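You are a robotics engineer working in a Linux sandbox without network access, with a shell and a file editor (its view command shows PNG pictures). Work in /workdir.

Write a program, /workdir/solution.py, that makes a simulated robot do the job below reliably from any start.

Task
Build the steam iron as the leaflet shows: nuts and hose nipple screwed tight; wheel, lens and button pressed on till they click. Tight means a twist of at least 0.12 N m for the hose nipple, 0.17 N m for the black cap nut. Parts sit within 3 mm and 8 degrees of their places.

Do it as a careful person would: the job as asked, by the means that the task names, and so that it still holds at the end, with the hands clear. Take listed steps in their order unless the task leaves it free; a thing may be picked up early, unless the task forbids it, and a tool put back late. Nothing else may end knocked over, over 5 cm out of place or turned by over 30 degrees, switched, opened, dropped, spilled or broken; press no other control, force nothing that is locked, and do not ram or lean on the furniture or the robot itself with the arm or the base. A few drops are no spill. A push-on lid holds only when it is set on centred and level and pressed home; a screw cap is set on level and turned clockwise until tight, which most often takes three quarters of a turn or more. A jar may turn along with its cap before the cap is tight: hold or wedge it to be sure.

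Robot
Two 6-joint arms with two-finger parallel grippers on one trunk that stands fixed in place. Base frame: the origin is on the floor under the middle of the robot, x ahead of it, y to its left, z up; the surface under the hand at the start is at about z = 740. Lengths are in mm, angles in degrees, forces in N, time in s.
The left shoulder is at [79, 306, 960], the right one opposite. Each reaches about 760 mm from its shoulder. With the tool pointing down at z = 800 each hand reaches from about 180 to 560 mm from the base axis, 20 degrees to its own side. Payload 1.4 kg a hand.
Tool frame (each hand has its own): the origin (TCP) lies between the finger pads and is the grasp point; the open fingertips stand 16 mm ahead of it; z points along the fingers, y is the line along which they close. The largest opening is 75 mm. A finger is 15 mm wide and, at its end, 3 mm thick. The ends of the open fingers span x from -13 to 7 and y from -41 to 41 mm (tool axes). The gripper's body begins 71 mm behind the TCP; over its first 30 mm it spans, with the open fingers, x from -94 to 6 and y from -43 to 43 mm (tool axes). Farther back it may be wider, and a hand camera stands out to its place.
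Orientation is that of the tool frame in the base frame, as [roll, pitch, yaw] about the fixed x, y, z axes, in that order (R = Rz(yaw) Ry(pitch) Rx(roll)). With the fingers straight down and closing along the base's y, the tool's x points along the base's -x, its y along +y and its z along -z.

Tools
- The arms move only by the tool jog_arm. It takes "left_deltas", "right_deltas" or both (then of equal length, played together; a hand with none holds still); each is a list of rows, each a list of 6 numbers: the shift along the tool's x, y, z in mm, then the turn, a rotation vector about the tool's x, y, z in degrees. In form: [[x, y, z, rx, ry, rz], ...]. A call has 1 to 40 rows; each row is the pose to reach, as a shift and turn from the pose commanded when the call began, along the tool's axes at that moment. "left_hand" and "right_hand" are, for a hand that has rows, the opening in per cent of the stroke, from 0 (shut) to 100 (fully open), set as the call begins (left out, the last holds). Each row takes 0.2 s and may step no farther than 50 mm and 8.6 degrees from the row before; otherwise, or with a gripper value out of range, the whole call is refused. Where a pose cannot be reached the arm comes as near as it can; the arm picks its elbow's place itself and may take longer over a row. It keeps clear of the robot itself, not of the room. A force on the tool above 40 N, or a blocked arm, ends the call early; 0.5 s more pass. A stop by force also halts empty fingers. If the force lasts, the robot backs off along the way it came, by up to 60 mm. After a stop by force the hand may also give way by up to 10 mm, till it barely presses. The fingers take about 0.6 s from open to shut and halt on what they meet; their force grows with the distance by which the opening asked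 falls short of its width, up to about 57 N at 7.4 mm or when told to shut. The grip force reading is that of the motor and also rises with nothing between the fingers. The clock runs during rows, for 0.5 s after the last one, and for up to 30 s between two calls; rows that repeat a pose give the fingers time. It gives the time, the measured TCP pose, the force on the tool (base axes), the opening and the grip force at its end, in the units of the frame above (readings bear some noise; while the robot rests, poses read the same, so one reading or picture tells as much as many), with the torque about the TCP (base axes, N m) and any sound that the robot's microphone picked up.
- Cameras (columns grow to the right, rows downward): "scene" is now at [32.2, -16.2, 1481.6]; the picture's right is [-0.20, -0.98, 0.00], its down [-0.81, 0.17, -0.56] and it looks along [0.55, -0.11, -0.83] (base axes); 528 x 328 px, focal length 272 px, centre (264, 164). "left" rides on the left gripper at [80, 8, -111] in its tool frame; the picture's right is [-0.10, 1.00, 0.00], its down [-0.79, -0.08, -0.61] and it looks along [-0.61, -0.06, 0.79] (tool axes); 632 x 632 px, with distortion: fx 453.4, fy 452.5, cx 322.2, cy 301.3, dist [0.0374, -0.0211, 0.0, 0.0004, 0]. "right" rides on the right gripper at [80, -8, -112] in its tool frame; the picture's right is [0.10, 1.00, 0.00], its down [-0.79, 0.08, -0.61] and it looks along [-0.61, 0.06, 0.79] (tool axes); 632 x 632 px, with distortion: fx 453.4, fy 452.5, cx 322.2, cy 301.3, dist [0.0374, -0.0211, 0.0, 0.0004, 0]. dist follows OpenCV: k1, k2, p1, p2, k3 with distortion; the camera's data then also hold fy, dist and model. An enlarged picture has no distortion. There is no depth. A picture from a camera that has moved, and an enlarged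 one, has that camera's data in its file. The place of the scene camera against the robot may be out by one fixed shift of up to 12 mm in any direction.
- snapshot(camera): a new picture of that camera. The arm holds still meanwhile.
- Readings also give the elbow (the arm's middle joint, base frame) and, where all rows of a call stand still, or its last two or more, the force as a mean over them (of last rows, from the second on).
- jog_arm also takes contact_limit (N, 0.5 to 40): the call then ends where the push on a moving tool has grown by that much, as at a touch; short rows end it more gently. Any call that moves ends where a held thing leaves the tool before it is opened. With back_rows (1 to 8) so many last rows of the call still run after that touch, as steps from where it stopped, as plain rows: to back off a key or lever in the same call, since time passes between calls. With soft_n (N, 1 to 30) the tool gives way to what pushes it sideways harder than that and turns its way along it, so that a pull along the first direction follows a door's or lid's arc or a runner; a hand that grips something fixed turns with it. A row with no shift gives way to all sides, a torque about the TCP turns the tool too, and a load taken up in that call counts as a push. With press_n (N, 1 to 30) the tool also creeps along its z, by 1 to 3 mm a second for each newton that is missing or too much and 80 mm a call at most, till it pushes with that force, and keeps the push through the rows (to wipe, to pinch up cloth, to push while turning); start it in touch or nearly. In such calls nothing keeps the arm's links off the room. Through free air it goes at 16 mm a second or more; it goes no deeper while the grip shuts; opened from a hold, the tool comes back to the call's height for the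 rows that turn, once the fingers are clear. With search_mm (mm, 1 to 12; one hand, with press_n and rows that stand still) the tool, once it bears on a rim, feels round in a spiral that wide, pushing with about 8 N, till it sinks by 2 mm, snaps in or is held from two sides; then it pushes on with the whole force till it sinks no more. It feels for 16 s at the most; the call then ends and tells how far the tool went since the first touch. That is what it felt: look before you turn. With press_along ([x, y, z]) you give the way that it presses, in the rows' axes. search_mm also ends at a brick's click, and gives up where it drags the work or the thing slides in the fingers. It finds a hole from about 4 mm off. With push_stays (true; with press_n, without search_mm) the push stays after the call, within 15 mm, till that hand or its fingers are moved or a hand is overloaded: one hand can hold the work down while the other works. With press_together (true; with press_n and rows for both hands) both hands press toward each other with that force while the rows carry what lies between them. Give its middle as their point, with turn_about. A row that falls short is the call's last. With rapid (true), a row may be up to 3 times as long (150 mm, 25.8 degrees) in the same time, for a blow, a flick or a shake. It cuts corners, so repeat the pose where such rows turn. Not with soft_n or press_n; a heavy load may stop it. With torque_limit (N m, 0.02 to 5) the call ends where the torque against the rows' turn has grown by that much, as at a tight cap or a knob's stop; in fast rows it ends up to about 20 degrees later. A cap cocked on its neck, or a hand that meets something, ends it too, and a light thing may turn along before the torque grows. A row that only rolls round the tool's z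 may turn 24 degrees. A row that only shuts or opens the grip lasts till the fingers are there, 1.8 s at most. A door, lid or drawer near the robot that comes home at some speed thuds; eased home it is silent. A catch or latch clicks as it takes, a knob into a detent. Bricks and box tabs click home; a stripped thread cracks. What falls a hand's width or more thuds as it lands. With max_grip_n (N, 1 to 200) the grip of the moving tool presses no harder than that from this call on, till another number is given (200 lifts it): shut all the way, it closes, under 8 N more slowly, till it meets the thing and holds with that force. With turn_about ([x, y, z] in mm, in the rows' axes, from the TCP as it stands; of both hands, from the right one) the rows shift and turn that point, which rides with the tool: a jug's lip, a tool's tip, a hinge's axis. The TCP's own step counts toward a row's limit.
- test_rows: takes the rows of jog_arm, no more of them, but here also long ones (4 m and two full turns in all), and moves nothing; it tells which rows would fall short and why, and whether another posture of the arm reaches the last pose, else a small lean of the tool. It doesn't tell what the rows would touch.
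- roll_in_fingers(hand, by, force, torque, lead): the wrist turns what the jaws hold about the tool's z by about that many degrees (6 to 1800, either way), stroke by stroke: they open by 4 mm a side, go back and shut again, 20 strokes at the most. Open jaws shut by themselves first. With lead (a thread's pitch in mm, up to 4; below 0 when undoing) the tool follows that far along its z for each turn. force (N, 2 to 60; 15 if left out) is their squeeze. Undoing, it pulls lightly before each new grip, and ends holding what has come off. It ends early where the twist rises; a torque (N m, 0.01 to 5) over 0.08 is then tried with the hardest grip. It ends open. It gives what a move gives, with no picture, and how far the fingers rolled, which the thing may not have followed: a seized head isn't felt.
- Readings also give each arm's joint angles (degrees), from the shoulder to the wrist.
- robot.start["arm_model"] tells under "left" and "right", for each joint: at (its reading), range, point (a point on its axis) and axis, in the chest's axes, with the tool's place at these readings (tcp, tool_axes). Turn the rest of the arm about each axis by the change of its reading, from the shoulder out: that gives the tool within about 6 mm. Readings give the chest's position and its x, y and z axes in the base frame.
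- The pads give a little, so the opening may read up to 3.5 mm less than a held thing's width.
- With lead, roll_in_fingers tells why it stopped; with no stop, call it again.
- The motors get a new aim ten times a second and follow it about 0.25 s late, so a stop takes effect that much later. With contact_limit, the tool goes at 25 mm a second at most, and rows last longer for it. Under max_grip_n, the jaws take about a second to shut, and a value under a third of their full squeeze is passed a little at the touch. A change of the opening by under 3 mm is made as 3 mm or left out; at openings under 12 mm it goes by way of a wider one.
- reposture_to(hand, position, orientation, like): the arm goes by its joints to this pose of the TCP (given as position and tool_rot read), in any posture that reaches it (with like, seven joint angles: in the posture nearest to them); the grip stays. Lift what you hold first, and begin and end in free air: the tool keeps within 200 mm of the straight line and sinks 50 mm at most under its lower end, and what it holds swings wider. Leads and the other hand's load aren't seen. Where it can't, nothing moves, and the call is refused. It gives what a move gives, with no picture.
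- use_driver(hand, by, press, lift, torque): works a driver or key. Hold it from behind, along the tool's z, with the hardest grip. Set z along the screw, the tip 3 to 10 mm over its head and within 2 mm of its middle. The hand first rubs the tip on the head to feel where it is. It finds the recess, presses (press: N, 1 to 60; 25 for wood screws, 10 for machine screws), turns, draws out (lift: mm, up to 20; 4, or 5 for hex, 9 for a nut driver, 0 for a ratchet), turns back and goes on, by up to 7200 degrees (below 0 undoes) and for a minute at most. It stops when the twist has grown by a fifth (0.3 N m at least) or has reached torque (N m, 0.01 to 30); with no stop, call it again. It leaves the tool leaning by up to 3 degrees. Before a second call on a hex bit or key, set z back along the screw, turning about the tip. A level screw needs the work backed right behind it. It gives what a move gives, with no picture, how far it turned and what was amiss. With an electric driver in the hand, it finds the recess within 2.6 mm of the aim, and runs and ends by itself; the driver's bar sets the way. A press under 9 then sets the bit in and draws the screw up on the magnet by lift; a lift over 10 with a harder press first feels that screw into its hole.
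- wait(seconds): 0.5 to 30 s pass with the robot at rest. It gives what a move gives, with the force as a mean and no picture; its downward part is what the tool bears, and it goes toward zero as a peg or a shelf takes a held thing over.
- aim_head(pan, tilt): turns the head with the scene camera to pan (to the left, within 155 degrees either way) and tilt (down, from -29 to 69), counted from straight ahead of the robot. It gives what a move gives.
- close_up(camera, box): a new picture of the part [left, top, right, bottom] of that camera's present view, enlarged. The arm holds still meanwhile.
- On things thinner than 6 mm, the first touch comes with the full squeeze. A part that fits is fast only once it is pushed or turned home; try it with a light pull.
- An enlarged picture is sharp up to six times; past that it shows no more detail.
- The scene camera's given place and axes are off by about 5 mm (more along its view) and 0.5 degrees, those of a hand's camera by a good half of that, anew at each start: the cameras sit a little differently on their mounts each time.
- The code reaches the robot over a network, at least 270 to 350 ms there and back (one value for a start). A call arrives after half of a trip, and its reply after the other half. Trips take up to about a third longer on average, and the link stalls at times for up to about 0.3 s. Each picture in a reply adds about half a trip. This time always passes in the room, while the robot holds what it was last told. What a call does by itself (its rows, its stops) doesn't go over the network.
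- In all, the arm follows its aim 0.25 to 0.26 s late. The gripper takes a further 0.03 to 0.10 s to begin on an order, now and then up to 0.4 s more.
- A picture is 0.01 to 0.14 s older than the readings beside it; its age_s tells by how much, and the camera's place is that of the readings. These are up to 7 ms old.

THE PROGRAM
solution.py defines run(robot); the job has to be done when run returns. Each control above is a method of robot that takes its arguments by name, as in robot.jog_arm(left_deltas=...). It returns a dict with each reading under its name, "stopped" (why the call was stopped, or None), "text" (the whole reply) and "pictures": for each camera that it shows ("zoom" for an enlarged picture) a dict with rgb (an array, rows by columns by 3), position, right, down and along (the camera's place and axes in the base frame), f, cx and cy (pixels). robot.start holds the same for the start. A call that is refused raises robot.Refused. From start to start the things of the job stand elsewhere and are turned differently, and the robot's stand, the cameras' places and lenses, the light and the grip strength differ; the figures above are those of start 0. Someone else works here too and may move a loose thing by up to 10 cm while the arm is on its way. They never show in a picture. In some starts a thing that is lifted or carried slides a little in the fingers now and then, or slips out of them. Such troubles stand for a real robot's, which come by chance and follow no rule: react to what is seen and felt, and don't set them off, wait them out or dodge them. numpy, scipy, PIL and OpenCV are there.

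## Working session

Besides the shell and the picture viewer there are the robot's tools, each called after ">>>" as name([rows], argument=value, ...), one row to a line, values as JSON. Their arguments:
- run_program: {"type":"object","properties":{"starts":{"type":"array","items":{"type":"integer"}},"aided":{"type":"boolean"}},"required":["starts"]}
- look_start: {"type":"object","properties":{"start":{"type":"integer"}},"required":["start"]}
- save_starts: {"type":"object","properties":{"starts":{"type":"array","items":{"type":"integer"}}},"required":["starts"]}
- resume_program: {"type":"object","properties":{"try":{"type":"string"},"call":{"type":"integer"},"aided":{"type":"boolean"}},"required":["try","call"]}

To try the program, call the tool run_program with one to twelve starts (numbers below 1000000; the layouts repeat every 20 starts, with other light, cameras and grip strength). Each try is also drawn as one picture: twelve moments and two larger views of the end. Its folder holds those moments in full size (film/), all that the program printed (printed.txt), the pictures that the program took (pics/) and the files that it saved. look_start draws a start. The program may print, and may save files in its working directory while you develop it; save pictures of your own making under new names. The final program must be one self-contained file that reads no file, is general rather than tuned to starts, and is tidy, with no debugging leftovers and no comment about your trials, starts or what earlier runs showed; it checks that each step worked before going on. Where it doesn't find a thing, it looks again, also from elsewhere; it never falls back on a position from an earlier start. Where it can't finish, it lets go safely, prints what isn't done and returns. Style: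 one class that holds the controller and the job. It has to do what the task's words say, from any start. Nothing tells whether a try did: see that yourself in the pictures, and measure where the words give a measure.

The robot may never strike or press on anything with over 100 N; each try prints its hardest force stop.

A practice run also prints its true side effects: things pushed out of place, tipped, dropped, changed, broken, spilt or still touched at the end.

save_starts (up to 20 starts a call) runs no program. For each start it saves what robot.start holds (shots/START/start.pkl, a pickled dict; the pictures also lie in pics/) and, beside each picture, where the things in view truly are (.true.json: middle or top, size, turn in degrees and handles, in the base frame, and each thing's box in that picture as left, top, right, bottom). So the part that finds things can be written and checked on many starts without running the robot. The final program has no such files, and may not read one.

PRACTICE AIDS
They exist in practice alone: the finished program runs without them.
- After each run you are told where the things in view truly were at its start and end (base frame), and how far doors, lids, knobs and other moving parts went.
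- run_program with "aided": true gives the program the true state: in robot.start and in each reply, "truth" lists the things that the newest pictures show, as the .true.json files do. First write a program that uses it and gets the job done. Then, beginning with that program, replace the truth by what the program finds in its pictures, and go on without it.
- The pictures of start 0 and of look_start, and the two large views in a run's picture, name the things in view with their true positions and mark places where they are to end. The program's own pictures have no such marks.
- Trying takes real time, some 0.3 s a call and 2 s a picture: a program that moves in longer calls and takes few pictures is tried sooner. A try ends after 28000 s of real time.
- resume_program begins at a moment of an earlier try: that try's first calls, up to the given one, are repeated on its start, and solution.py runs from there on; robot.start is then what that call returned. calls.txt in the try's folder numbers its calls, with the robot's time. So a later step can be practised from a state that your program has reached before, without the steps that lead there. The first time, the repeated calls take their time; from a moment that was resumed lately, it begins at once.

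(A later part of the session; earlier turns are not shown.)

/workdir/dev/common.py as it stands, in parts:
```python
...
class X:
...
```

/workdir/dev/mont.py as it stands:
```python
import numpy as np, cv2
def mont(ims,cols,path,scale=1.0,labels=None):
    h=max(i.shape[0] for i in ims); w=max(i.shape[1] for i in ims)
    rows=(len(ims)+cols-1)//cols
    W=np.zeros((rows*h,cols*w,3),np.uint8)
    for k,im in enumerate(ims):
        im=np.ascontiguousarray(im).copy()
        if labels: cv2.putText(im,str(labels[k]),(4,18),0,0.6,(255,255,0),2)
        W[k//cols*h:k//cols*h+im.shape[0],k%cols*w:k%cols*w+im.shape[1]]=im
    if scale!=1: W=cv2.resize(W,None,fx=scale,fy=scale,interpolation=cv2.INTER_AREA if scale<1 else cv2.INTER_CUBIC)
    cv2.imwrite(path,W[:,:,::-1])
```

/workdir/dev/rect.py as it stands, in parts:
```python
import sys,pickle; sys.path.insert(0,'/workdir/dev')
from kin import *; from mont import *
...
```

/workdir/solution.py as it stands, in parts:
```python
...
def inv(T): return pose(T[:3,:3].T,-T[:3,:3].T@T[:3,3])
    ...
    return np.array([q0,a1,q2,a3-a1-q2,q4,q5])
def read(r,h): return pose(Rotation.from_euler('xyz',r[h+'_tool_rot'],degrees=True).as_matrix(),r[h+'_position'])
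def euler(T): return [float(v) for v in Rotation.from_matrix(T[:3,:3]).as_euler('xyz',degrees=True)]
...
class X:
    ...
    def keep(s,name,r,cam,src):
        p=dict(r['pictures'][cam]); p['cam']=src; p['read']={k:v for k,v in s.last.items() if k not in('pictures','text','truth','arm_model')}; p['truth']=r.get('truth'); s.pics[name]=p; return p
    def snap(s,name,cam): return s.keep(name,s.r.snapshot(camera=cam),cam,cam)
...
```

View /tmp/a.png

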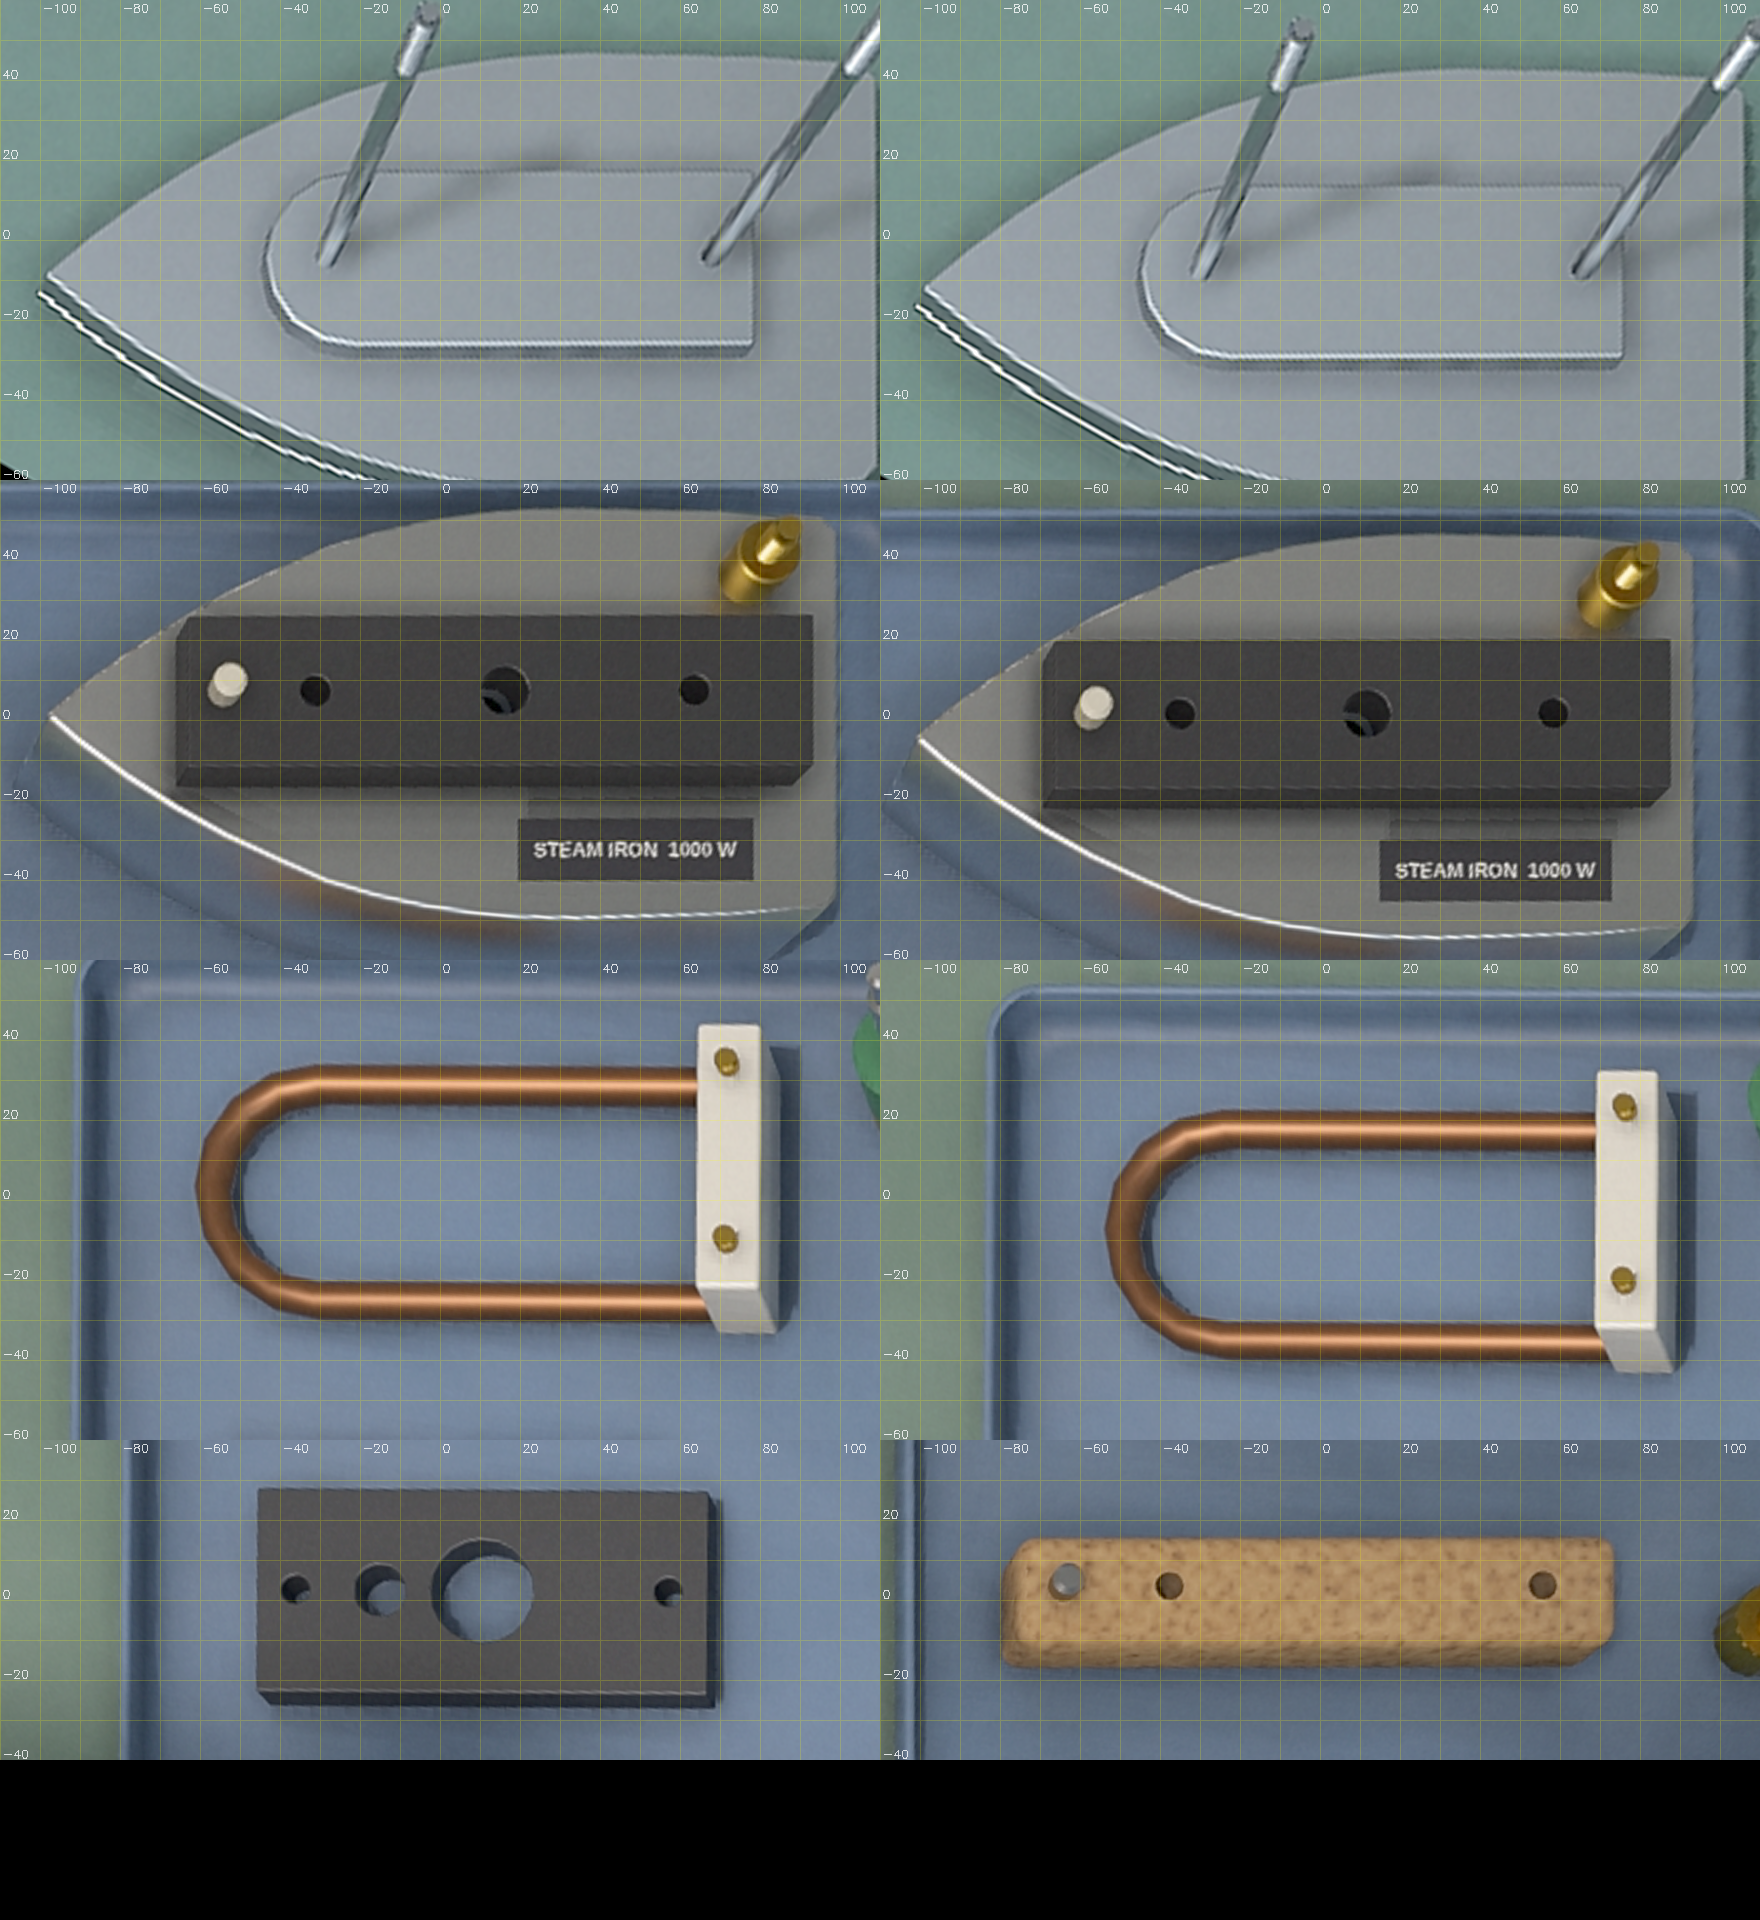

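```bash
cd /workdir; mkdir -p src
cat > src/a_geom.py <<'E'
"""Builds the steam iron with two soft arms, guided by shape models that are fitted to camera pictures."""
import cv2
import numpy as np
from scipy.spatial import ConvexHull
from scipy.spatial.transform import Rotation

# ----------------------------------------------------------------------------- poses and arms (mm, radians)

SIDE = {'left': 1.0, 'right': -1.0}
UPPER_ARM, FOREARM, FOREARM_BEND, WRIST = 264.0, 252.24, np.radians(13.76), 74.0
HAND = np.array([43.7, 0.0, 166.2])
JOINT_LOW = np.radians([-140, -80, 16, -86, -80, -117])
JOINT_HIGH = np.radians([140, 116, 170, 86, 80, 117])
UP = np.array([0.0, 0.0, 1.0])


def turn(axis, angle):
    """Rotation matrix about the x, y or z axis (0, 1, 2)."""
    i, j = (axis + 1) % 3, (axis + 2) % 3
    R = np.eye(3)
    R[i, i] = R[j, j] = np.cos(angle)
    R[j, i] = np.sin(angle)
    R[i, j] = -R[j, i]
    return R


def pose(p=(0, 0, 0), R=None):
    T = np.eye(4)
    T[:3, 3] = p
    if R is not None:
        T[:3, :3] = R
    return T


def level(p, yaw):
    return pose(p, turn(2, yaw))


def inverse(T):
    return pose(-T[:3, :3].T @ T[:3, 3], T[:3, :3].T)


def apply(T, points):
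    return np.asarray(points, float) @ T[:3, :3].T + T[:3, 3]


def twist_pose(twist):
    return pose(twist[:3], Rotation.from_rotvec(twist[3:]).as_matrix())


def pose_twist(T):
    return np.r_[T[:3, 3], Rotation.from_matrix(T[:3, :3]).as_rotvec()]


def yaw_of(T):
    return np.arctan2(T[1, 0], T[0, 0])


def lean_of(T):
    return np.arccos(np.clip(T[2, 2], -1, 1))


def wrap(angle):
    return (angle + np.pi) % (2 * np.pi) - np.pi


def unit(v):
    return v / np.maximum(np.linalg.norm(v, axis=-1, keepdims=True), 1e-12)


def tool_pose(p, yaw, tilt=0.0):
    """Fingers down with the camera looking along yaw; tilt swings the fingertips that way."""
    return pose(p, turn(2, yaw) @ turn(1, np.pi - tilt))


def arm_base(hand):
    return np.array([60.0, 300.0 * SIDE[hand], 960.1])


def bearing(hand, p):
    d = np.asarray(p)[:2] - arm_base(hand)[:2]
    return np.arctan2(d[1], d[0])


def forward(hand, q):
    links = np.array([UPPER_ARM, FOREARM, WRIST])
    pitch = np.array([q[1], q[1] + q[2] - FOREARM_BEND, q[1] + q[2] + q[3]])
    swing = turn(2, q[0])
    R = swing @ turn(1, pitch[2]) @ turn(0, q[4]) @ turn(2, q[5])
    return pose(arm_base(hand) + swing @ [20 + links @ np.sin(pitch), 0, links @ np.cos(pitch)] + R @ HAND, R)


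def joints(hand, T):
    """Joint angles for a tool pose; the arm is taken as stretched where the pose lies too far."""
    p = T[:3, 3] - T[:3, :3] @ HAND - arm_base(hand)
    swing = np.arctan2(p[1], p[0])
    M = turn(2, -swing) @ T[:3, :3]
    pitch = np.arctan2(M[0, 2], M[2, 2]) % (2 * np.pi)
    r, z = np.hypot(p[0], p[1]) - 20 - WRIST * np.sin(pitch), p[2] - WRIST * np.cos(pitch)
    bend = np.arccos(np.clip((r * r + z * z - UPPER_ARM ** 2 - FOREARM ** 2) / (2 * UPPER_ARM * FOREARM), -1, 1))
    shoulder = np.arctan2(r, z) - np.arctan2(FOREARM * np.sin(bend), UPPER_ARM + FOREARM * np.cos(bend))
    elbow = bend + FOREARM_BEND
    return np.array([swing, shoulder, elbow, pitch - shoulder - elbow,
                     -np.arcsin(np.clip(M[1, 2], -1, 1)), np.arctan2(M[1, 0], M[1, 1])])
E
cat > src/c_vision.py <<'E'


# ----------------------------------------------------------------------------- fitting shapes to pictures

def world_pose(frames, name):
    """frames maps a name to (parent, pose in the parent); the base frame is None."""
    if name is None:
        return np.eye(4)
    parent, T = frames[name]
    return world_pose(frames, parent) @ T


def lineage(frames, name):
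    return [] if name is None else [name] + lineage(frames, frames[name][0])


def make_view(picture, frame):
    """An undistorted picture with its colour gradients; frame names its camera."""
    image = cv2.GaussianBlur(np.asarray(picture['rgb'], np.float32), (0, 0), 1.0)
    gx, gy = (cv2.Sobel(image, cv2.CV_32F, dx, 1 - dx, scale=1 / 8) for dx in (1, 0))
    noise = float(np.median(np.sqrt((gx * gx).sum(2))))
    return {'frame': frame, 'image': image, 'gx': gx, 'gy': gy, 'floor': max(3.0 * noise, 0.8),
            'f': np.array([picture['f'], picture.get('fy', picture['f'])]),
            'centre': np.array([picture['cx'], picture['cy']]) - 0.5}


def project(view, camera, points):
    local = (np.asarray(points, float) - camera[:3, 3]) @ camera[:3, :3]
    return view['centre'] + view['f'] * local[..., :2] / np.maximum(local[..., 2:], 1e-3), local


def sample(image, uv):
    return cv2.remap(image, uv[..., 0].astype(np.float32), uv[..., 1].astype(np.float32), cv2.INTER_LINEAR,
                     borderMode=cv2.BORDER_REPLICATE)


def outline_of(shape, eye):
    """Points and directions of a shape's creases and of its contours as seen from eye."""
    points, directions = [shape['points']], [shape['directions']]
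    for T, (r0, z0), (r1, z1) in shape['cones']:
        e = (eye - T[:3, 3]) @ T[:3, :3]
        cosine = (r0 + (r1 - r0) / (z1 - z0) * (e[2] - z0)) / max(np.hypot(e[0], e[1]), 1e-6)
        if abs(cosine) < 1:
            for angle in np.arctan2(e[1], e[0]) + np.array([-1, 1]) * np.arccos(cosine):
                c, s = np.cos(angle), np.sin(angle)
                p, d = line_samples(*apply(T, [(r0 * c, r0 * s, z0), (r1 * c, r1 * s, z1)]))
                points.append(p)
                directions.append(d)
    return np.vstack(points), np.vstack(directions)


def blocked(shape, eye, points, margin):
    """Which points lie behind one of the shape's convex solids, these grown by margin."""
    hidden = np.zeros(len(points), bool)
    rays = points - eye
    for normals, offsets, centre, radius in shape['solids']:
        along = np.clip(rays @ (centre - eye) / (rays * rays).sum(1), 0, 1)
        near = np.flatnonzero(~hidden & (np.linalg.norm(eye + along[:, None] * rays - centre, axis=1) < radius + margin))
        if len(near):
            slope = rays[near] @ normals.T
            t = (margin - offsets - normals @ eye) / np.where(np.abs(slope) < 1e-9, 1e-9, slope)
            hidden[near] = np.where(slope < 0, t, 0).max(1).clip(0) < np.where(slope >= 0, t, 1).min(1).clip(None, 1)
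    return hidden


def hidden_points(frames, shapes, eye, points, own=None):
    """Which world points the bodies hide from eye; what may shift against own hides a little more."""
    hidden = np.zeros(len(points), bool)
    for name, shape in shapes.items():
        back = inverse(world_pose(frames, name))
        together = own is not None and lineage(frames, name)[-1] == lineage(frames, own)[-1]
        margin = -0.15 if together else shape['margin']
        hidden[~hidden] = blocked(shape, apply(back, eye), apply(back, points[~hidden]), margin)
    return hidden


def model_edges(frames, shapes, view, name, spacing=5.0):
    """The visible edge samples of a body, thinned out: their indices, points and directions in its own frame."""
    camera, T = world_pose(frames, view['frame']), world_pose(frames, name)
    points, directions = outline_of(shapes[name], apply(inverse(T), camera[:3, 3]))
    uv, local = project(view, camera, apply(T, points))
    height, width = view['image'].shape[:2]
    keep = np.flatnonzero((local[:, 2] > 20) & (uv > 4).all(1) & (uv < [width - 5, height - 5]).all(1))
    keep = keep[~hidden_points(frames, shapes, camera[:3, 3], apply(T, points[keep]), name)]
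    step = project(view, camera, apply(T, points[keep] + 0.1 * directions[keep]))[0] - uv[keep]
    travelled = np.cumsum(np.minimum(np.linalg.norm(np.diff(uv[keep], axis=0, prepend=0), axis=1), spacing))
    first = np.diff(travelled // spacing, prepend=-1) > 0
    keep = keep[first & (np.linalg.norm(step, axis=1) * local[keep, 2] > 0.03 * view['f'][0])]
    return keep, points[keep], directions[keep]


def edge_geometry(frames, view, name, points, directions):
    """Pixels, pixel normals, world points and the pixel shift along the normal for each mm that a point moves."""
    camera, T = world_pose(frames, view['frame']), world_pose(frames, name)
    world = apply(T, points)
    uv, local = project(view, camera, world)
    tangent = unit(project(view, camera, apply(T, points + 0.1 * directions))[0] - uv)
    normal = np.c_[-tangent[:, 1], tangent[:, 0]]
    scaled = normal * view['f'] / local[:, 2:]
    lever = np.c_[scaled, -(scaled * local[:, :2]).sum(1) / local[:, 2]] @ camera[:3, :3].T
    return uv, normal, world, lever


def edge_candidates(view, uv, normal, reach):
    """Offsets along each normal at which the picture has an edge of that direction, and how clear it is (0 to 1)."""
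    steps = np.arange(-reach - 1.0, reach + 2.0)
    tangent = np.c_[normal[:, 1], -normal[:, 0]]
    line = uv[:, None] + steps[None, :, None] * normal[:, None]
    gx, gy = (sum(sample(view[g], line + k * tangent[:, None]) for k in (-1.5, 0, 1.5)) / 3 for g in ('gx', 'gy'))
    across, along = (np.linalg.norm(gx * v[:, None, None, 0] + gy * v[:, None, None, 1], axis=2)
                     for v in (normal, tangent))
    before, here, after = across[:, :-2], across[:, 1:-1], across[:, 2:]
    peak = (here > before) & (here >= after) & (here > view['floor']) & (along[:, 1:-1] < 0.5 * here)
    offsets = steps[1:-1] + np.where(peak, 0.5 * (before - after) / np.minimum(before - 2 * here + after, -1e-6), 0)
    return offsets, peak * (here - view['floor']) / (here + 2.0 * view['floor'])


def edge_maps(view):
    """Half-size maps of how clear an edge is, for eight directions of its normal."""
    if 'maps' not in view:
        gx, gy = (cv2.resize(view[g], None, fx=0.5, fy=0.5, interpolation=cv2.INTER_AREA) for g in ('gx', 'gy'))
        xx, xy, yy = (gx * gx).sum(2), (gx * gy).sum(2), (gy * gy).sum(2)
        strength = np.sqrt(xx + yy)
        clear = np.clip(strength - 0.7 * view['floor'], 0, None) / (strength + 2.0 * view['floor'])
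        direction = np.arctan2(2 * xy, xx - yy)
        maps = [clear * np.clip(np.cos(direction - k * np.pi / 4), 0, 1) ** 4 for k in range(8)]
        view['maps'] = [cv2.GaussianBlur(m, (0, 0), 0.8) - 0.7 * cv2.GaussianBlur(m, (0, 0), 4.0) for m in maps]
    return view['maps']


def best_shift(view, uv, normal, reach, spins=(0.0,)):
    """The shift and spin in the picture that lays the samples best on edges; gives the pixels moved so."""
    r = int(reach / 2) + 1
    pad = 2 * r + 40
    maps = [np.pad(m, pad) for m in edge_maps(view)]
    stride = len(uv) // 400 + 1
    middle, best = uv.mean(0), (-np.inf, uv)
    distance = np.hypot(*np.mgrid[-r:r + 1, -r:r + 1]) / r
    for spin in spins:
        moved = middle + (uv - middle) @ turn(2, spin)[:2, :2].T
        bins = np.round((np.arctan2(normal[:, 1], normal[:, 0]) + spin) * 8 / np.pi).astype(int) % 8
        score = np.zeros((2 * r + 1, 2 * r + 1), np.float32)
        for k, (u, v) in zip(bins[::stride], np.round((moved[::stride] - 0.5) / 2).astype(int) + pad):
            score += maps[k][v - r:v + r + 1, u - r:u + r + 1]
        score *= 1 - 0.2 * distance ** 2
        v, u = np.unravel_index(score.argmax(), score.shape)
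        if score[v, u] > best[0]:
            best = (score[v, u], moved + 2.0 * np.array([u - r, v - r]))
    return best[1]


def edge_jacobian(frames, free, view, name, world, lever):
    """How the samples move along their normals with the twists of the free frames."""
    J = np.zeros((len(world), 6 * len(free)))
    for k, frame in enumerate(free):
        sign = (frame in lineage(frames, name)) - (frame in lineage(frames, view['frame']))
        if sign:
            T = world_pose(frames, frame)
            J[:, 6 * k:6 * k + 6] = sign * np.c_[lever @ T[:3, :3], np.cross(world - T[:3, 3], lever) @ T[:3, :3]]
    return J


def fit(frames, shapes, sights, free, searches=(), blur=3.0):
    """Moves the free frames so that the bodies' edges lie on those of the pictures.

    sights lists (view, body); free maps a frame to the six spreads (mm, radians) of its present pose;
    searches lists (view, bodies, reach in pixels, spins) that are first matched as a whole.
    Gives the new frames, the share and number of samples on an edge for each sight, and the covariance.
    """
    start, frames = frames, dict(frames)
    spread = np.concatenate([np.asarray(s, float) for s in free.values()])
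    state = np.zeros(len(spread))

    def solve(rows):
        H, g = np.diag(1 / spread ** 2), -state / spread ** 2
        for J, target, weight in rows:
            H = H + J.T @ (J * weight[:, None])
            g = g + J.T @ (target * weight)
        return np.linalg.solve(H, g), H

    def advance(step):
        state[:] += step
        for k, frame in enumerate(free):
            frames[frame] = (start[frame][0], start[frame][1] @ twist_pose(state[6 * k:6 * k + 6]))

    def linearise(view, name, edges):
        uv, normal, world, lever = edge_geometry(frames, view, name, *edges[1:])
        return uv, normal, edge_jacobian(frames, free, view, name, world, lever), np.linalg.norm(lever, axis=1)

    goals = []
    for view, names, reach, spins in searches:
        seen = [(name, model_edges(frames, shapes, view, name)) for name in names]
        lines = [linearise(view, name, edges) for name, edges in seen]
        if sum(len(line[0]) for line in lines) > 8:
            moved = best_shift(view, *(np.vstack([line[k] for line in lines]) for k in (0, 1)), reach, spins)
            pieces = np.split(moved, np.cumsum([len(line[0]) for line in lines]))
            goals += [(view, name, edges, goal) for (name, edges), goal in zip(seen, pieces)]
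    for _ in range(2 if goals else 0):
        rows = []
        for view, name, edges, goal in goals:
            uv, normal, J, _ = linearise(view, name, edges)
            rows.append((J, ((goal - uv) * normal).sum(1), np.full(len(uv), 0.02)))
        advance(solve(rows)[0])

    for widths in ((2 * blur, 1.5 * blur, blur), (blur, blur, 2.0), (2.0, 1.4, 1.1, 1.1)):
        found = []
        for view, name in sights:
            uv, normal, J, scale = linearise(view, name, model_edges(frames, shapes, view, name))
            offsets, clarity = edge_candidates(view, uv, normal, int(2.5 * widths[0]) + 2) if len(uv) else (J, J)
            found.append((J, offsets, clarity, scale))
        step = np.zeros(len(state))
        for width in widths:
            rows, support = [], []
            for J, offsets, clarity, scale in found:
                width2 = width ** 2 + (0.08 * scale[:, None]) ** 2
                match = clarity * np.exp(-0.5 * (offsets - (J @ step)[:, None]) ** 2 / width2)
                total = match.sum(1)
                share = total / (total + 0.12)
                target = (match * offsets).sum(1) / np.maximum(total, 1e-9)
                rows.append((J, target, share / (4 * (0.1 * width ** 2 + (0.1 * scale) ** 2))))
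                support.append((float(share.mean()) if len(share) else 0.0, len(share)))
            step, H = solve(rows)
        advance(step)
    return frames, support, np.linalg.inv(H)
E
cat > src/b_shapes.py <<'E'


# ----------------------------------------------------------------------------- shapes

def line_samples(a, b):
    count = max(int(np.linalg.norm(b - a) / 0.7 + 0.37), 1)
    return a + np.outer((np.arange(count) + 0.5) / count, b - a), np.tile(unit(b - a), (count, 1))


def make_shape(points=(), directions=(), cones=(), hulls=()):
    """Edge samples, cone pieces (for contours) and convex solids (for hiding and for clearance)."""
    solids = []
    for corners in hulls:
        planes = np.unique(ConvexHull(corners).equations.round(5), axis=0)
        centre = (np.min(corners, 0) + np.max(corners, 0)) / 2
        solids.append((planes[:, :3], planes[:, 3], centre, np.linalg.norm(corners - centre, axis=1).max()))
    return {'points': np.reshape(points, (-1, 3)), 'directions': np.reshape(directions, (-1, 3)),
            'cones': list(cones), 'solids': solids, 'margin': 0.6}


def join(*shapes, margin=0.6):
    joined = {key: np.vstack([s[key] for s in shapes]) for key in ('points', 'directions')}
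    return dict(joined, margin=margin, **{key: [x for s in shapes for x in s[key]] for key in ('cones', 'solids')})


def wire(corners, closed=False):
    corners = np.asarray(corners, float)
    ends = np.roll(corners, -1, 0) if closed else corners[1:]
    lines = [line_samples(a, b) for a, b in zip(corners, ends)]
    return make_shape(*(np.vstack([line[k] for line in lines]) for k in (0, 1)))


def circle(r, z, count, x=0.0, y=0.0):
    angle = np.arange(count) * 2 * np.pi / count
    return np.c_[x + r * np.cos(angle), y + r * np.sin(angle), np.full(count, z)]


def ring(r, z, x=0.0, y=0.0):
    count = 24 + 12 * int(r / 1.9 + 0.37)
    return make_shape(circle(r, z, count, x, y), np.cross(UP, circle(1, 0, count)))


def lathe(profile, x=0.0, y=0.0, creases=None):
    """A turned piece from its (radius, height) profile; creases picks the corners that show as rings."""
    rings = [ring(*profile[k], x, y) for k in (range(len(profile)) if creases is None else creases)]
    walls = [(a, b) for a, b in zip(profile, profile[1:]) if b[1] - a[1] > 0.3]
    return join(*rings, make_shape(cones=[(pose((x, y, 0)), a, b) for a, b in walls],
                                   hulls=[np.vstack([circle(*a, 20, x, y), circle(*b, 20, x, y)]) for a, b in walls]))


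def rod(a, b, r):
    a, b = np.asarray(a, float), np.asarray(b, float)
    axis, length = unit(b - a), np.linalg.norm(b - a)
    T = pose(a, np.c_[UP, np.cross(axis, UP), axis])
    return make_shape(cones=[(T, (r, 0), (r, length))],
                      hulls=[apply(T, np.vstack([circle(r, 0, 12), circle(r, length, 12)]))])


def raised(outline, z):
    return np.c_[outline, np.full(len(outline), z)]


def mirrored(half):
    """A closed outline from its half with y >= 0."""
    return np.array(list(half) + [(x, -y) for x, y in half[::-1] if y > 0], float)


def slab(outline, z0, z1, foot=True, uprights=()):
    top, bottom = raised(outline, z1), raised(outline, z0)
    return join(wire(top, True), *([wire(bottom, True)] if foot else []),
                *(wire([bottom[k], top[k]]) for k in uprights), make_shape(hulls=[np.vstack([top, bottom])]))


def block(x0, x1, half, z0, z1, foot=True):
    return slab(mirrored([(x0, half), (x1, half)]), z0, z1, foot, range(4))
E
cat > dev/dims.py <<'E'
import numpy as np
XS=[-100,-80,-60,-40,-20,0,20,45,70,86]
D=dict(
 sole_x=[-119.,89.5,86.], sole_y=[15.5,28.5,39.,46.5,52.,54.5,55.3,54.5,53.3,52.3,49.], sole_z=[12.,1.],
 pad=[-63.5,58.,21.5,20.], stud=[3.,140.7,141.5,2.2,120.],
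 plate=[57.5,26.,8.,3.65,6.5,-26.,13.],
 cover_x=[-114.,85.5,82.5], cover_y=[11.5,24.5,35.,42.5,48.,51.,52.3,51.5,50.3,49.5,46.5], cover_z=[35.],
 strip=[-79.,77.5,19.,45.,3.65,6.], peg=[-70.,4.5,49.5,51.,3.3], stub=[63.,35.,8.,46.,4.,54.,55.,3.], label=[6.,66.,-42.,-26.],
 handle=[-88.5,64.5,14.,22.,3.55,3.], hpeg=[-74.,4.5,26.5,28.,3.3],
 element=[-42.5,27.5,4.7,4.,60.,76.,33.,20.], term=[68.,22.,3.,22.5],
 fuse=[6.,0.6,4.,5.7,16.5,19.8,4.8,21.], thermostat=[12.5,5.,19.,11.5,20.,4.5,36.2,3.7,37.,3.,44.2,2.2,45.],
 wheel=[15.8,12.,14.3,13.5,10.,14.], lens=[7.,11.,5.,13.], button=[7.8,11.,5.8,13.],
 spacer=[7.9,16.,3.5,15.2,4.3], nut=[11.3,15.5,9.,18.], post=[8.3,45.,3.5,44.2,4.3], washer=[9.3,3.,3.5],
 nipple=[10.3,12.,5.,21.,6.,22.,26.5,4.,29.,2.])
def build(D,g,only=None):
    lathe,ring,join,slab,block,mirrored,rod,wire,raised,make_shape=[g[k] for k in 'lathe ring join slab block mirrored rod wire raised make_shape'.split()]
    S={}
    def want(n): return only is None or n in only
    def hull(x,y): return mirrored([(x[0],0)]+list(zip(XS[:-1]+[x[2]],y[:-1]))+[(x[1],y[-1])])
    if want('soleplate'):
        n,h,w,z=D['pad']; r,z1,z2,r2,zt=D['stud']
        pad=mirrored([(n+w-w*np.cos(a),w*np.sin(a)) for a in np.radians([0,22.5,45,67.5,90])]+[(h,w)])
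        S['soleplate']=join(slab(hull(D['sole_x'],D['sole_y']),D['sole_z'][1],D['sole_z'][0]),slab(pad,D['sole_z'][0],z,False),*[lathe([(r,z),(r,zt),(r,z1),(r2,z2)],x,creases=[0,1,3]) for x in(-47.5,47.5)])
    if want('plate'):
        a,b,z,r,rf,xf,rb=D['plate']; S['plate']=join(block(-a,a,b,0,z),ring(r,z,-47.5),ring(r,z,47.5),ring(rf,z,xf),ring(rb,z))
    if want('cover'):
        z=D['cover_z'][0]; a,b,w,zs,r,rb=D['strip']; px,pr,p1,p2,pr2=D['peg']; sx,sy,R,s1,sr,s2,s3,sr2=D['stub']; l=D['label']
        S['cover']=join(slab(hull(D['cover_x'],D['cover_y']),0,z,False),block(a,b,w,z,zs),ring(r,zs,-47.5),ring(r,zs,47.5),ring(rb,zs),lathe([(pr,zs),(pr,p1),(pr2,p2)],px),lathe([(R,z),(R,s1),(sr,s1),(sr,s2),(sr2,s3)],sx,sy,creases=[0,1,2,4]),wire(raised([(l[0],l[2]),(l[1],l[2]),(l[1],l[3]),(l[0],l[3])],z),True))
    if want('handle'):
        a,b,w,z,r,c=D['handle']; px,pr,p1,p2,pr2=D['hpeg']
        S['handle']=join(g['bar'](a,b,w,z,c),ring(r,z,-47.5),ring(r,z,47.5),lathe([(pr,z),(pr,p1),(pr2,p2)],px))
    if want('element'):
        cx,R,r,z,a,b,w,h=D['element']; tx,ty,tr,tz=D['term']
        path=[(a,R,z)]+[(cx-R*np.sin(t),R*np.cos(t),z) for t in np.linspace(0,np.pi,9)]+[(a,-R,z)]
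        S['element']=join(*[rod(p,q,r) for p,q in zip(path,path[1:])],block(a,b,w,0,h),*[lathe([(tr,h),(tr,tz)],tx,y) for y in(-ty,ty)])
    if want('fuse'): r,c,z1,rb,z2,z3,rt,h=D['fuse']; S['fuse']=lathe([(r,c),(r,z1),(rb,z1),(rb,z2),(r,z2),(r,z3),(rt,h)],creases=[0,1,4,5,6])
    if want('thermostat'): r,z1,z2,r2,z3,r3,z4,r4,z5,r5,z6,r6,h=D['thermostat']; S['thermostat']=lathe([(r,0),(r,z1),(r,z2),(r2,z3),(r3,z3),(r3,z4),(r4,z5),(r5,z5),(r5,z6),(r6,h)],creases=[0,1,2,4,5,9])
    if want('wheel'): r,z1,r2,z2,r3,h=D['wheel']; S['wheel']=lathe([(r,0),(r,z1),(r2,z2),(r3,z2),(r3,h)],creases=[0,1,2,4])
    for n in('lens','button','nut'):
        if want(n): r,z1,r2,h=D[n]; S[n]=lathe([(r,0),(r,z1),(r2,h)])
    for n in('spacer','post'):
        if want(n): r,h,ri,zi,rc=D[n]; S[n]=join(lathe([(r,0),(r,h)]),ring(rc,h))
    if want('washer'): r,h,ri=D['washer']; S['washer']=join(lathe([(r,0),(r,h)]),ring(ri,h))
    if want('nipple'): r,z1,rn,z2,rb,z3,z4,rt,h,ri=D['nipple']; S['nipple']=join(lathe([(r,0),(r,z1),(rn,z1),(rn,z2),(rb,z3),(rb,z4),(rt,h)],creases=[0,1,2,4,5,6]),ring(ri,h))
    return S
E
cat >> src/b_shapes.py <<'E'


def bar(x0, x1, half, height, radius):
    """A box with rounded edges, of which only the contours show."""
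    low, high = np.array([x0, -half, 0]) + radius, np.array([x1, half, height]) - radius
    corners = np.array([(x, y, z) for z in (low[2], high[2])
                        for x, y in ((low[0], low[1]), (high[0], low[1]), (high[0], high[1]), (low[0], high[1]))])
    rods = [rod(corners[k], corners[k // 4 * 4 + (k + 1) % 4], radius) for k in range(8)]
    uprights = [lathe([(radius, low[2]), (radius, high[2])], x, y, ()) for x, y, _ in corners[:4]]
    ball = radius * unit(np.array([(x, y, z) for x in (-1, 0, 1) for y in (-1, 0, 1) for z in (-1, 0, 1)], float))
    return make_shape(cones=join(*rods, *uprights)['cones'], hulls=[(corners[:, None] + ball).reshape(-1, 3)])
E
cat > dev/lib.py <<'E'
import sys,glob,pickle,json,time
sys.path.insert(0,'/workdir/dev')
for f in sorted(glob.glob('/workdir/src/[a-d]_*.py')): exec(compile(open(f).read(),f,'exec'),globals())
from mont import mont
np.set_printoptions(precision=2,suppress=True,linewidth=200)
def cam_pose(p):
    U,_,V=np.linalg.svd(np.c_[p['right'],p['down'],p['along']]); return pose(p['position'],U@V)
def read_pose(r,h): return pose(r[h+'_position'],Rotation.from_euler('xyz',r[h+'_tool_rot'],degrees=True).as_matrix())
def undist(p):
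    if 'dist' not in p: return p
    K=np.array([[p['f'],0,p['cx']-.5],[0,p['fy'],p['cy']-.5],[0,0,1]]); q=dict(p); q['rgb']=cv2.undistort(p['rgb'],K,np.array(p['dist'])); del q['dist']; return q
def draw(frames,shapes,view,names,gamma=.7,spacing=5):
    im=(255*(np.clip(view['image'],0,255)/255)**gamma).astype('u1')
    for n in names:
        e=model_edges(frames,shapes,view,n,spacing)
        if not len(e[0]): continue
        uv,nr,_,_=edge_geometry(frames,view,n,*e[1:]); o,c=edge_candidates(view,uv,nr,3); ok=((np.abs(o)<1.5)*c).max(1)>0.05
        for (u,v),k in zip(uv,ok): cv2.circle(im,(int(round(u*16)),int(round(v*16))),14,(0,255,0) if k else (255,0,255),-1,cv2.LINE_AA,4)
    return im
E
cat > dev/finger.py <<'E'
from lib import *
# mean picture of the open fingers, back-projected on the planes of the tool frame
ims=[]
for h in SIDE:
    M=[];acc=[]
    for i in range(20):
        s=pickle.load(open(f'/workdir/shots/{i}/start.pkl','rb')); p=undist(s['pictures'][h]); C=inverse(read_pose(s,h))@cam_pose(p); M.append(pose_twist(C))
        v=make_view(p,None); o=[]
        for kind in('x','y+','y-'):
            a,z=np.meshgrid(np.arange(-60,60,.2),np.arange(-80,25,.2))
            P=np.stack([0*a+6.5,a*1.3,z],-1) if kind=='x' else np.stack([a-35,0*a+(37.5 if kind=='y+' else -37.5),z],-1)
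            o.append(sample(v['image'],project(v,C,P)[0]))
        acc.append(o)
    print(h,np.mean(M,0),np.std(M,0), p['f'],p['cx'])
    for k,im in enumerate(np.median(acc,0)):
        im=(255*(im/255)**.6).astype('u1'); ov=im.copy()
        for z in range(-80,25,10): cv2.line(ov,(0,(z+80)*5),(600,(z+80)*5),(255,255,0)); cv2.putText(im,str(z),(0,(z+80)*5),0,.4,(255,255,255))
        for a in range(-90,80,10):
            u=int(((a/1.3 if k==0 else a+35)+60)*5); cv2.line(ov,(u,0),(u,600),(255,255,0)); cv2.putText(im,str(a),(u,520),0,.35,(255,255,255))
        ims.append(cv2.addWeighted(im,.8,ov,.2,0))
mont(ims,3,'/tmp/a.png')
E
cd dev; python3 finger.py
```

```text
left [  80.1     7.82 -111.23   -0.5    -0.55    1.6 ] [0.31 0.23 0.15 0.   0.   0.  ] 453.4 322.2
right [  80.29   -7.68 -111.82   -0.53   -0.48    1.42] [1.   0.95 0.14 0.   0.   0.  ] 453.4 322.2
```

View /tmp/a.png

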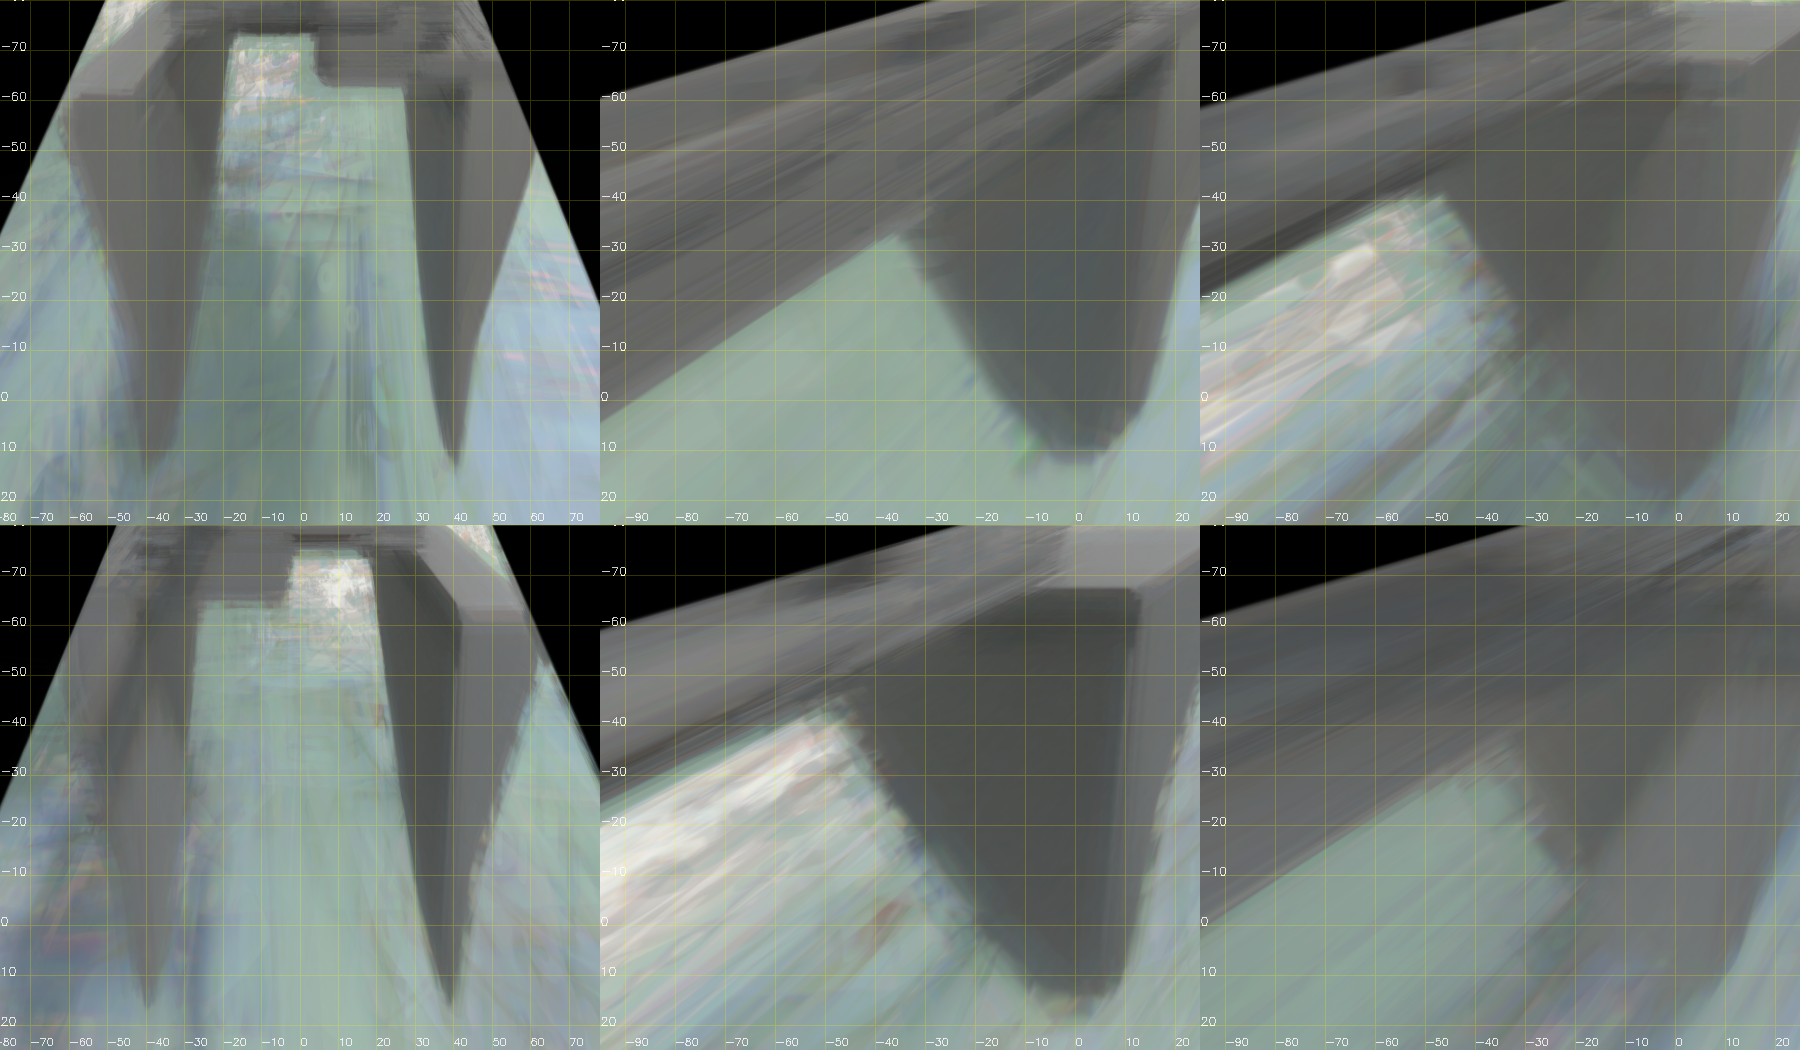

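```bash
cd /workdir/dev; cat > calib.py <<'E'
from lib import *
import copy
def calibrate(D,keys,builder,problems,iters=3,sig=0.6,verbose=True):
    """problems: dicts with frames, bodies{frame:shape name}, sights, free, searches, extra shapes"""
    idx=[(k,i) for k in keys for i in range(len(D[k]))]
    D0=copy.deepcopy(D)
    for it in range(iters):
        S=builder(D); dS=[]
        for k,i in idx:
            E=copy.deepcopy(D); E[k][i]+=1e-4; dS.append(builder(E))
        n=len(idx); H=np.eye(n)/sig**2; g=-np.array([D[k][i]-D0[k][i] for k,i in idx])/sig**2; sup=[]
        for P in problems:
            shapes={f:S[s] for f,s in P['bodies'].items()}; shapes.update(P.get('extra',{}))
            fr,su,cov=fit(P.get('fitted',P['frames']),shapes,P['sights'],P['free'],P['searches'] if 'fitted' not in P else (),blur=3 if 'fitted' not in P else 1.5)
            P['fitted']=fr; P['support']=su; P['shapes']=shapes; P['cov']=cov
            m=sum(a*b for a,b in su)/max(1,sum(b for a,b in su)); sup.append(m)
            if m<P.get('min',0.35): continue
            sp=np.concatenate([np.asarray(s,float) for s in P['free'].values()])
            st=np.concatenate([pose_twist(inverse(P['frames'][f][1])@fr[f][1]) for f in P['free']])
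            A=np.diag(np.r_[1/sp**2,np.zeros(n)]); b=np.r_[-st/sp**2,np.zeros(n)]
            for view,name in P['sights']:
                e=model_edges(fr,shapes,view,name)
                if not len(e[0]): continue
                uv,nr,w,lev=edge_geometry(fr,view,name,*e[1:]); J=edge_jacobian(fr,P['free'],view,name,w,lev)
                T=world_pose(fr,name); eye=apply(inverse(T),world_pose(fr,view['frame'])[:3,3]); K=np.zeros((len(uv),n)); p0=outline_of(shapes[name],eye)[0]
                for j,s in enumerate(dS):
                    p1=outline_of(s[P['bodies'][name]],eye)[0]
                    if len(p1)==len(p0): K[:,j]=(((p1-p0)[e[0]]/1e-4@T[:3,:3].T)*lev).sum(1)
                sc=np.linalg.norm(lev,axis=1); o,c=edge_candidates(view,uv,nr,9); w2=1.3**2+((.35 if it<iters-2 else .15)*sc[:,None])**2
                mt=c*np.exp(-.5*o**2/w2); tot=mt.sum(1); t=(mt*o).sum(1)/np.maximum(tot,1e-9); wt=tot/(tot+.12)/(4*(.12+(.1*sc)**2))
                JJ=np.c_[J,K]; A+=JJ.T@(JJ*wt[:,None]); b+=JJ.T@(t*wt)
            m=len(sp); X=np.linalg.solve(A[:m,:m],np.c_[A[:m,m:],b[:m]])
            H+=A[m:,m:]-A[m:,:m]@X[:,:n]; g+=b[m:]-A[m:,:m]@X[:,n]
        d=np.linalg.solve(H,g); sd=np.sqrt(np.diag(np.linalg.inv(H)))
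        for (k,i),x in zip(idx,d): D[k][i]=round(D[k][i]+float(x),3)
        if verbose: print('it',it,'support',np.round(np.mean(sup),3),'max step',np.abs(d).max().round(2))
    if verbose:
        print(np.round(sup,2))
        for k in keys: print(k,np.round(D[k],2).tolist(),'+-',[round(float(s),2) for (kk,i),s in zip(idx,sd) if kk==k])
    return D
E
cat > cal_finger.py <<'E'
from calib import *
ZO=[16,0,-12,-30,-48]; ZI=[16,6,-5,-18,-32]
D=dict(outer=[2.,4.,6.5,13.5,20.5],inner=[-5.,-13.,-20.,-28.,-37.],tip=[15.5,15.5])
def fing(D,w):
    out=[]
    for s in(1,-1):
        o=[(6.5,s*(w/2+y),z) for y,z in zip(D['outer'],[D['tip'][0]]+ZO[1:])]; i=[(x,s*w/2,z) for x,z in zip(D['inner'],[D['tip'][1]]+ZI[1:])]
        out.append(wire(o[::-1]+[(6.5,s*w/2,D['tip'][0])]+i))
    return join(*out)
builder=lambda D:{w:fing(D,w) for w in(75,40)}
P=[]
def add(h,items):
    fr={'f%d'%w:(None,np.eye(4)) for w,_,_ in items}; fr['cam']=(None,items[0][2]); V=[make_view(p,'cam') for w,p,_ in items]
    P.append(dict(h=h,frames=fr,bodies={'f%d'%w:w for w,_,_ in items},sights=[(v,'f%d'%w) for v,(w,_,_) in zip(V,items)],free={'cam':[2.5]*3+[.006]*3},searches=[(V[0],['f75'],30,(0,))]))
for h in SIDE:
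    for i in range(20):
        s=pickle.load(open(f'/workdir/shots/{i}/start.pkl','rb')); p=undist(s['pictures'][h]); add(h,[(75,p,inverse(read_pose(s,h))@cam_pose(p))])
    for r in (1,21,41):
        pics=pickle.load(open(f'/workdir/runs/006_start{r}/data.pkl','rb'))
        add(h,[(w,pics[f'fing_{h}_{w}'],inverse(read_pose(pics[f'fing_{h}_{w}']['read'],h))@cam_pose(pics[f'fing_{h}_{w}'])) for w in(75,40)]); del pics
calibrate(D,list(D),builder,P,5,1.5)
for h in SIDE:
    d=np.array([np.r_[p['fitted']['cam'][1][:3,3]-p['frames']['cam'][1][:3,3],np.degrees(pose_twist(inverse(p['frames']['cam'][1])@p['fitted']['cam'][1])[3:])] for p in P if p['h']==h]); print(h,d.mean(0),d.std(0)); print(d[[1,20,21,22]])
mont([draw(p['fitted'],p['shapes'],*[p['sights'][-1][0],[p['sights'][-1][1]]])[180:500] for p in P[::9]],3,'/tmp/a.png')
E
time python3 cal_finger.py
```

```text
it 0 support 0.727 max step 2.52
it 1 support 0.763 max step 0.39
it 2 support 0.767 max step 0.47
it 3 support 0.772 max step 0.61
it 4 support 0.779 max step 0.48
[0.81 0.82 0.8  0.83 0.82 0.83 0.8  0.79 0.76 0.79 0.85 0.8  0.76 0.81 0.84 0.8  0.81 0.79 0.71 0.8  0.8  0.78 0.79 0.81 0.76 0.74 0.72 0.71 0.77 0.83 0.78 0.77 0.71 0.81 0.83 0.7  0.76 0.74 0.75
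 0.83 0.75 0.74 0.75 0.76 0.72 0.73]
outer [2.4, 5.08, 7.18, 14.68, 22.15] +- [0.05, 0.04, 0.06, 0.08, 0.08]
inner [-4.53, -14.03, -21.97, -30.0, -39.0] +- [0.15, 0.17, 0.14, 0.14, 0.16]
tip [14.95, 15.98] +- [0.15, 0.18]
left [-1.33  1.45  0.07  0.16 -0.57  0.32] [3.61 2.94 3.13 0.18 0.51 0.26]
[[-8.41 -0.33  6.19  0.01 -0.44  0.22]
 [-8.68 -1.96  6.21  0.22  0.21  0.01]
 [-1.33  2.67 -1.69  0.36  0.2   0.16]
 [-1.79  4.48  5.67  0.19 -0.13  0.31]]
right [-1.24 -0.26  0.78  0.14  0.43 -0.28] [2.44 2.08 2.34 0.17 0.26 0.25]
[[-3.13  0.56 -0.72 -0.13  0.85 -0.5 ]
 [-3.23  2.33 -0.27 -0.02  0.15 -0.23]
 [ 4.85  2.99 -1.96 -0.02  0.13 -0.21]
 [-1.73  1.06 -0.34  0.55 -0.04  0.41]]
real	0m5.347s
user	0m4.398s
sys	0m1.121s
```

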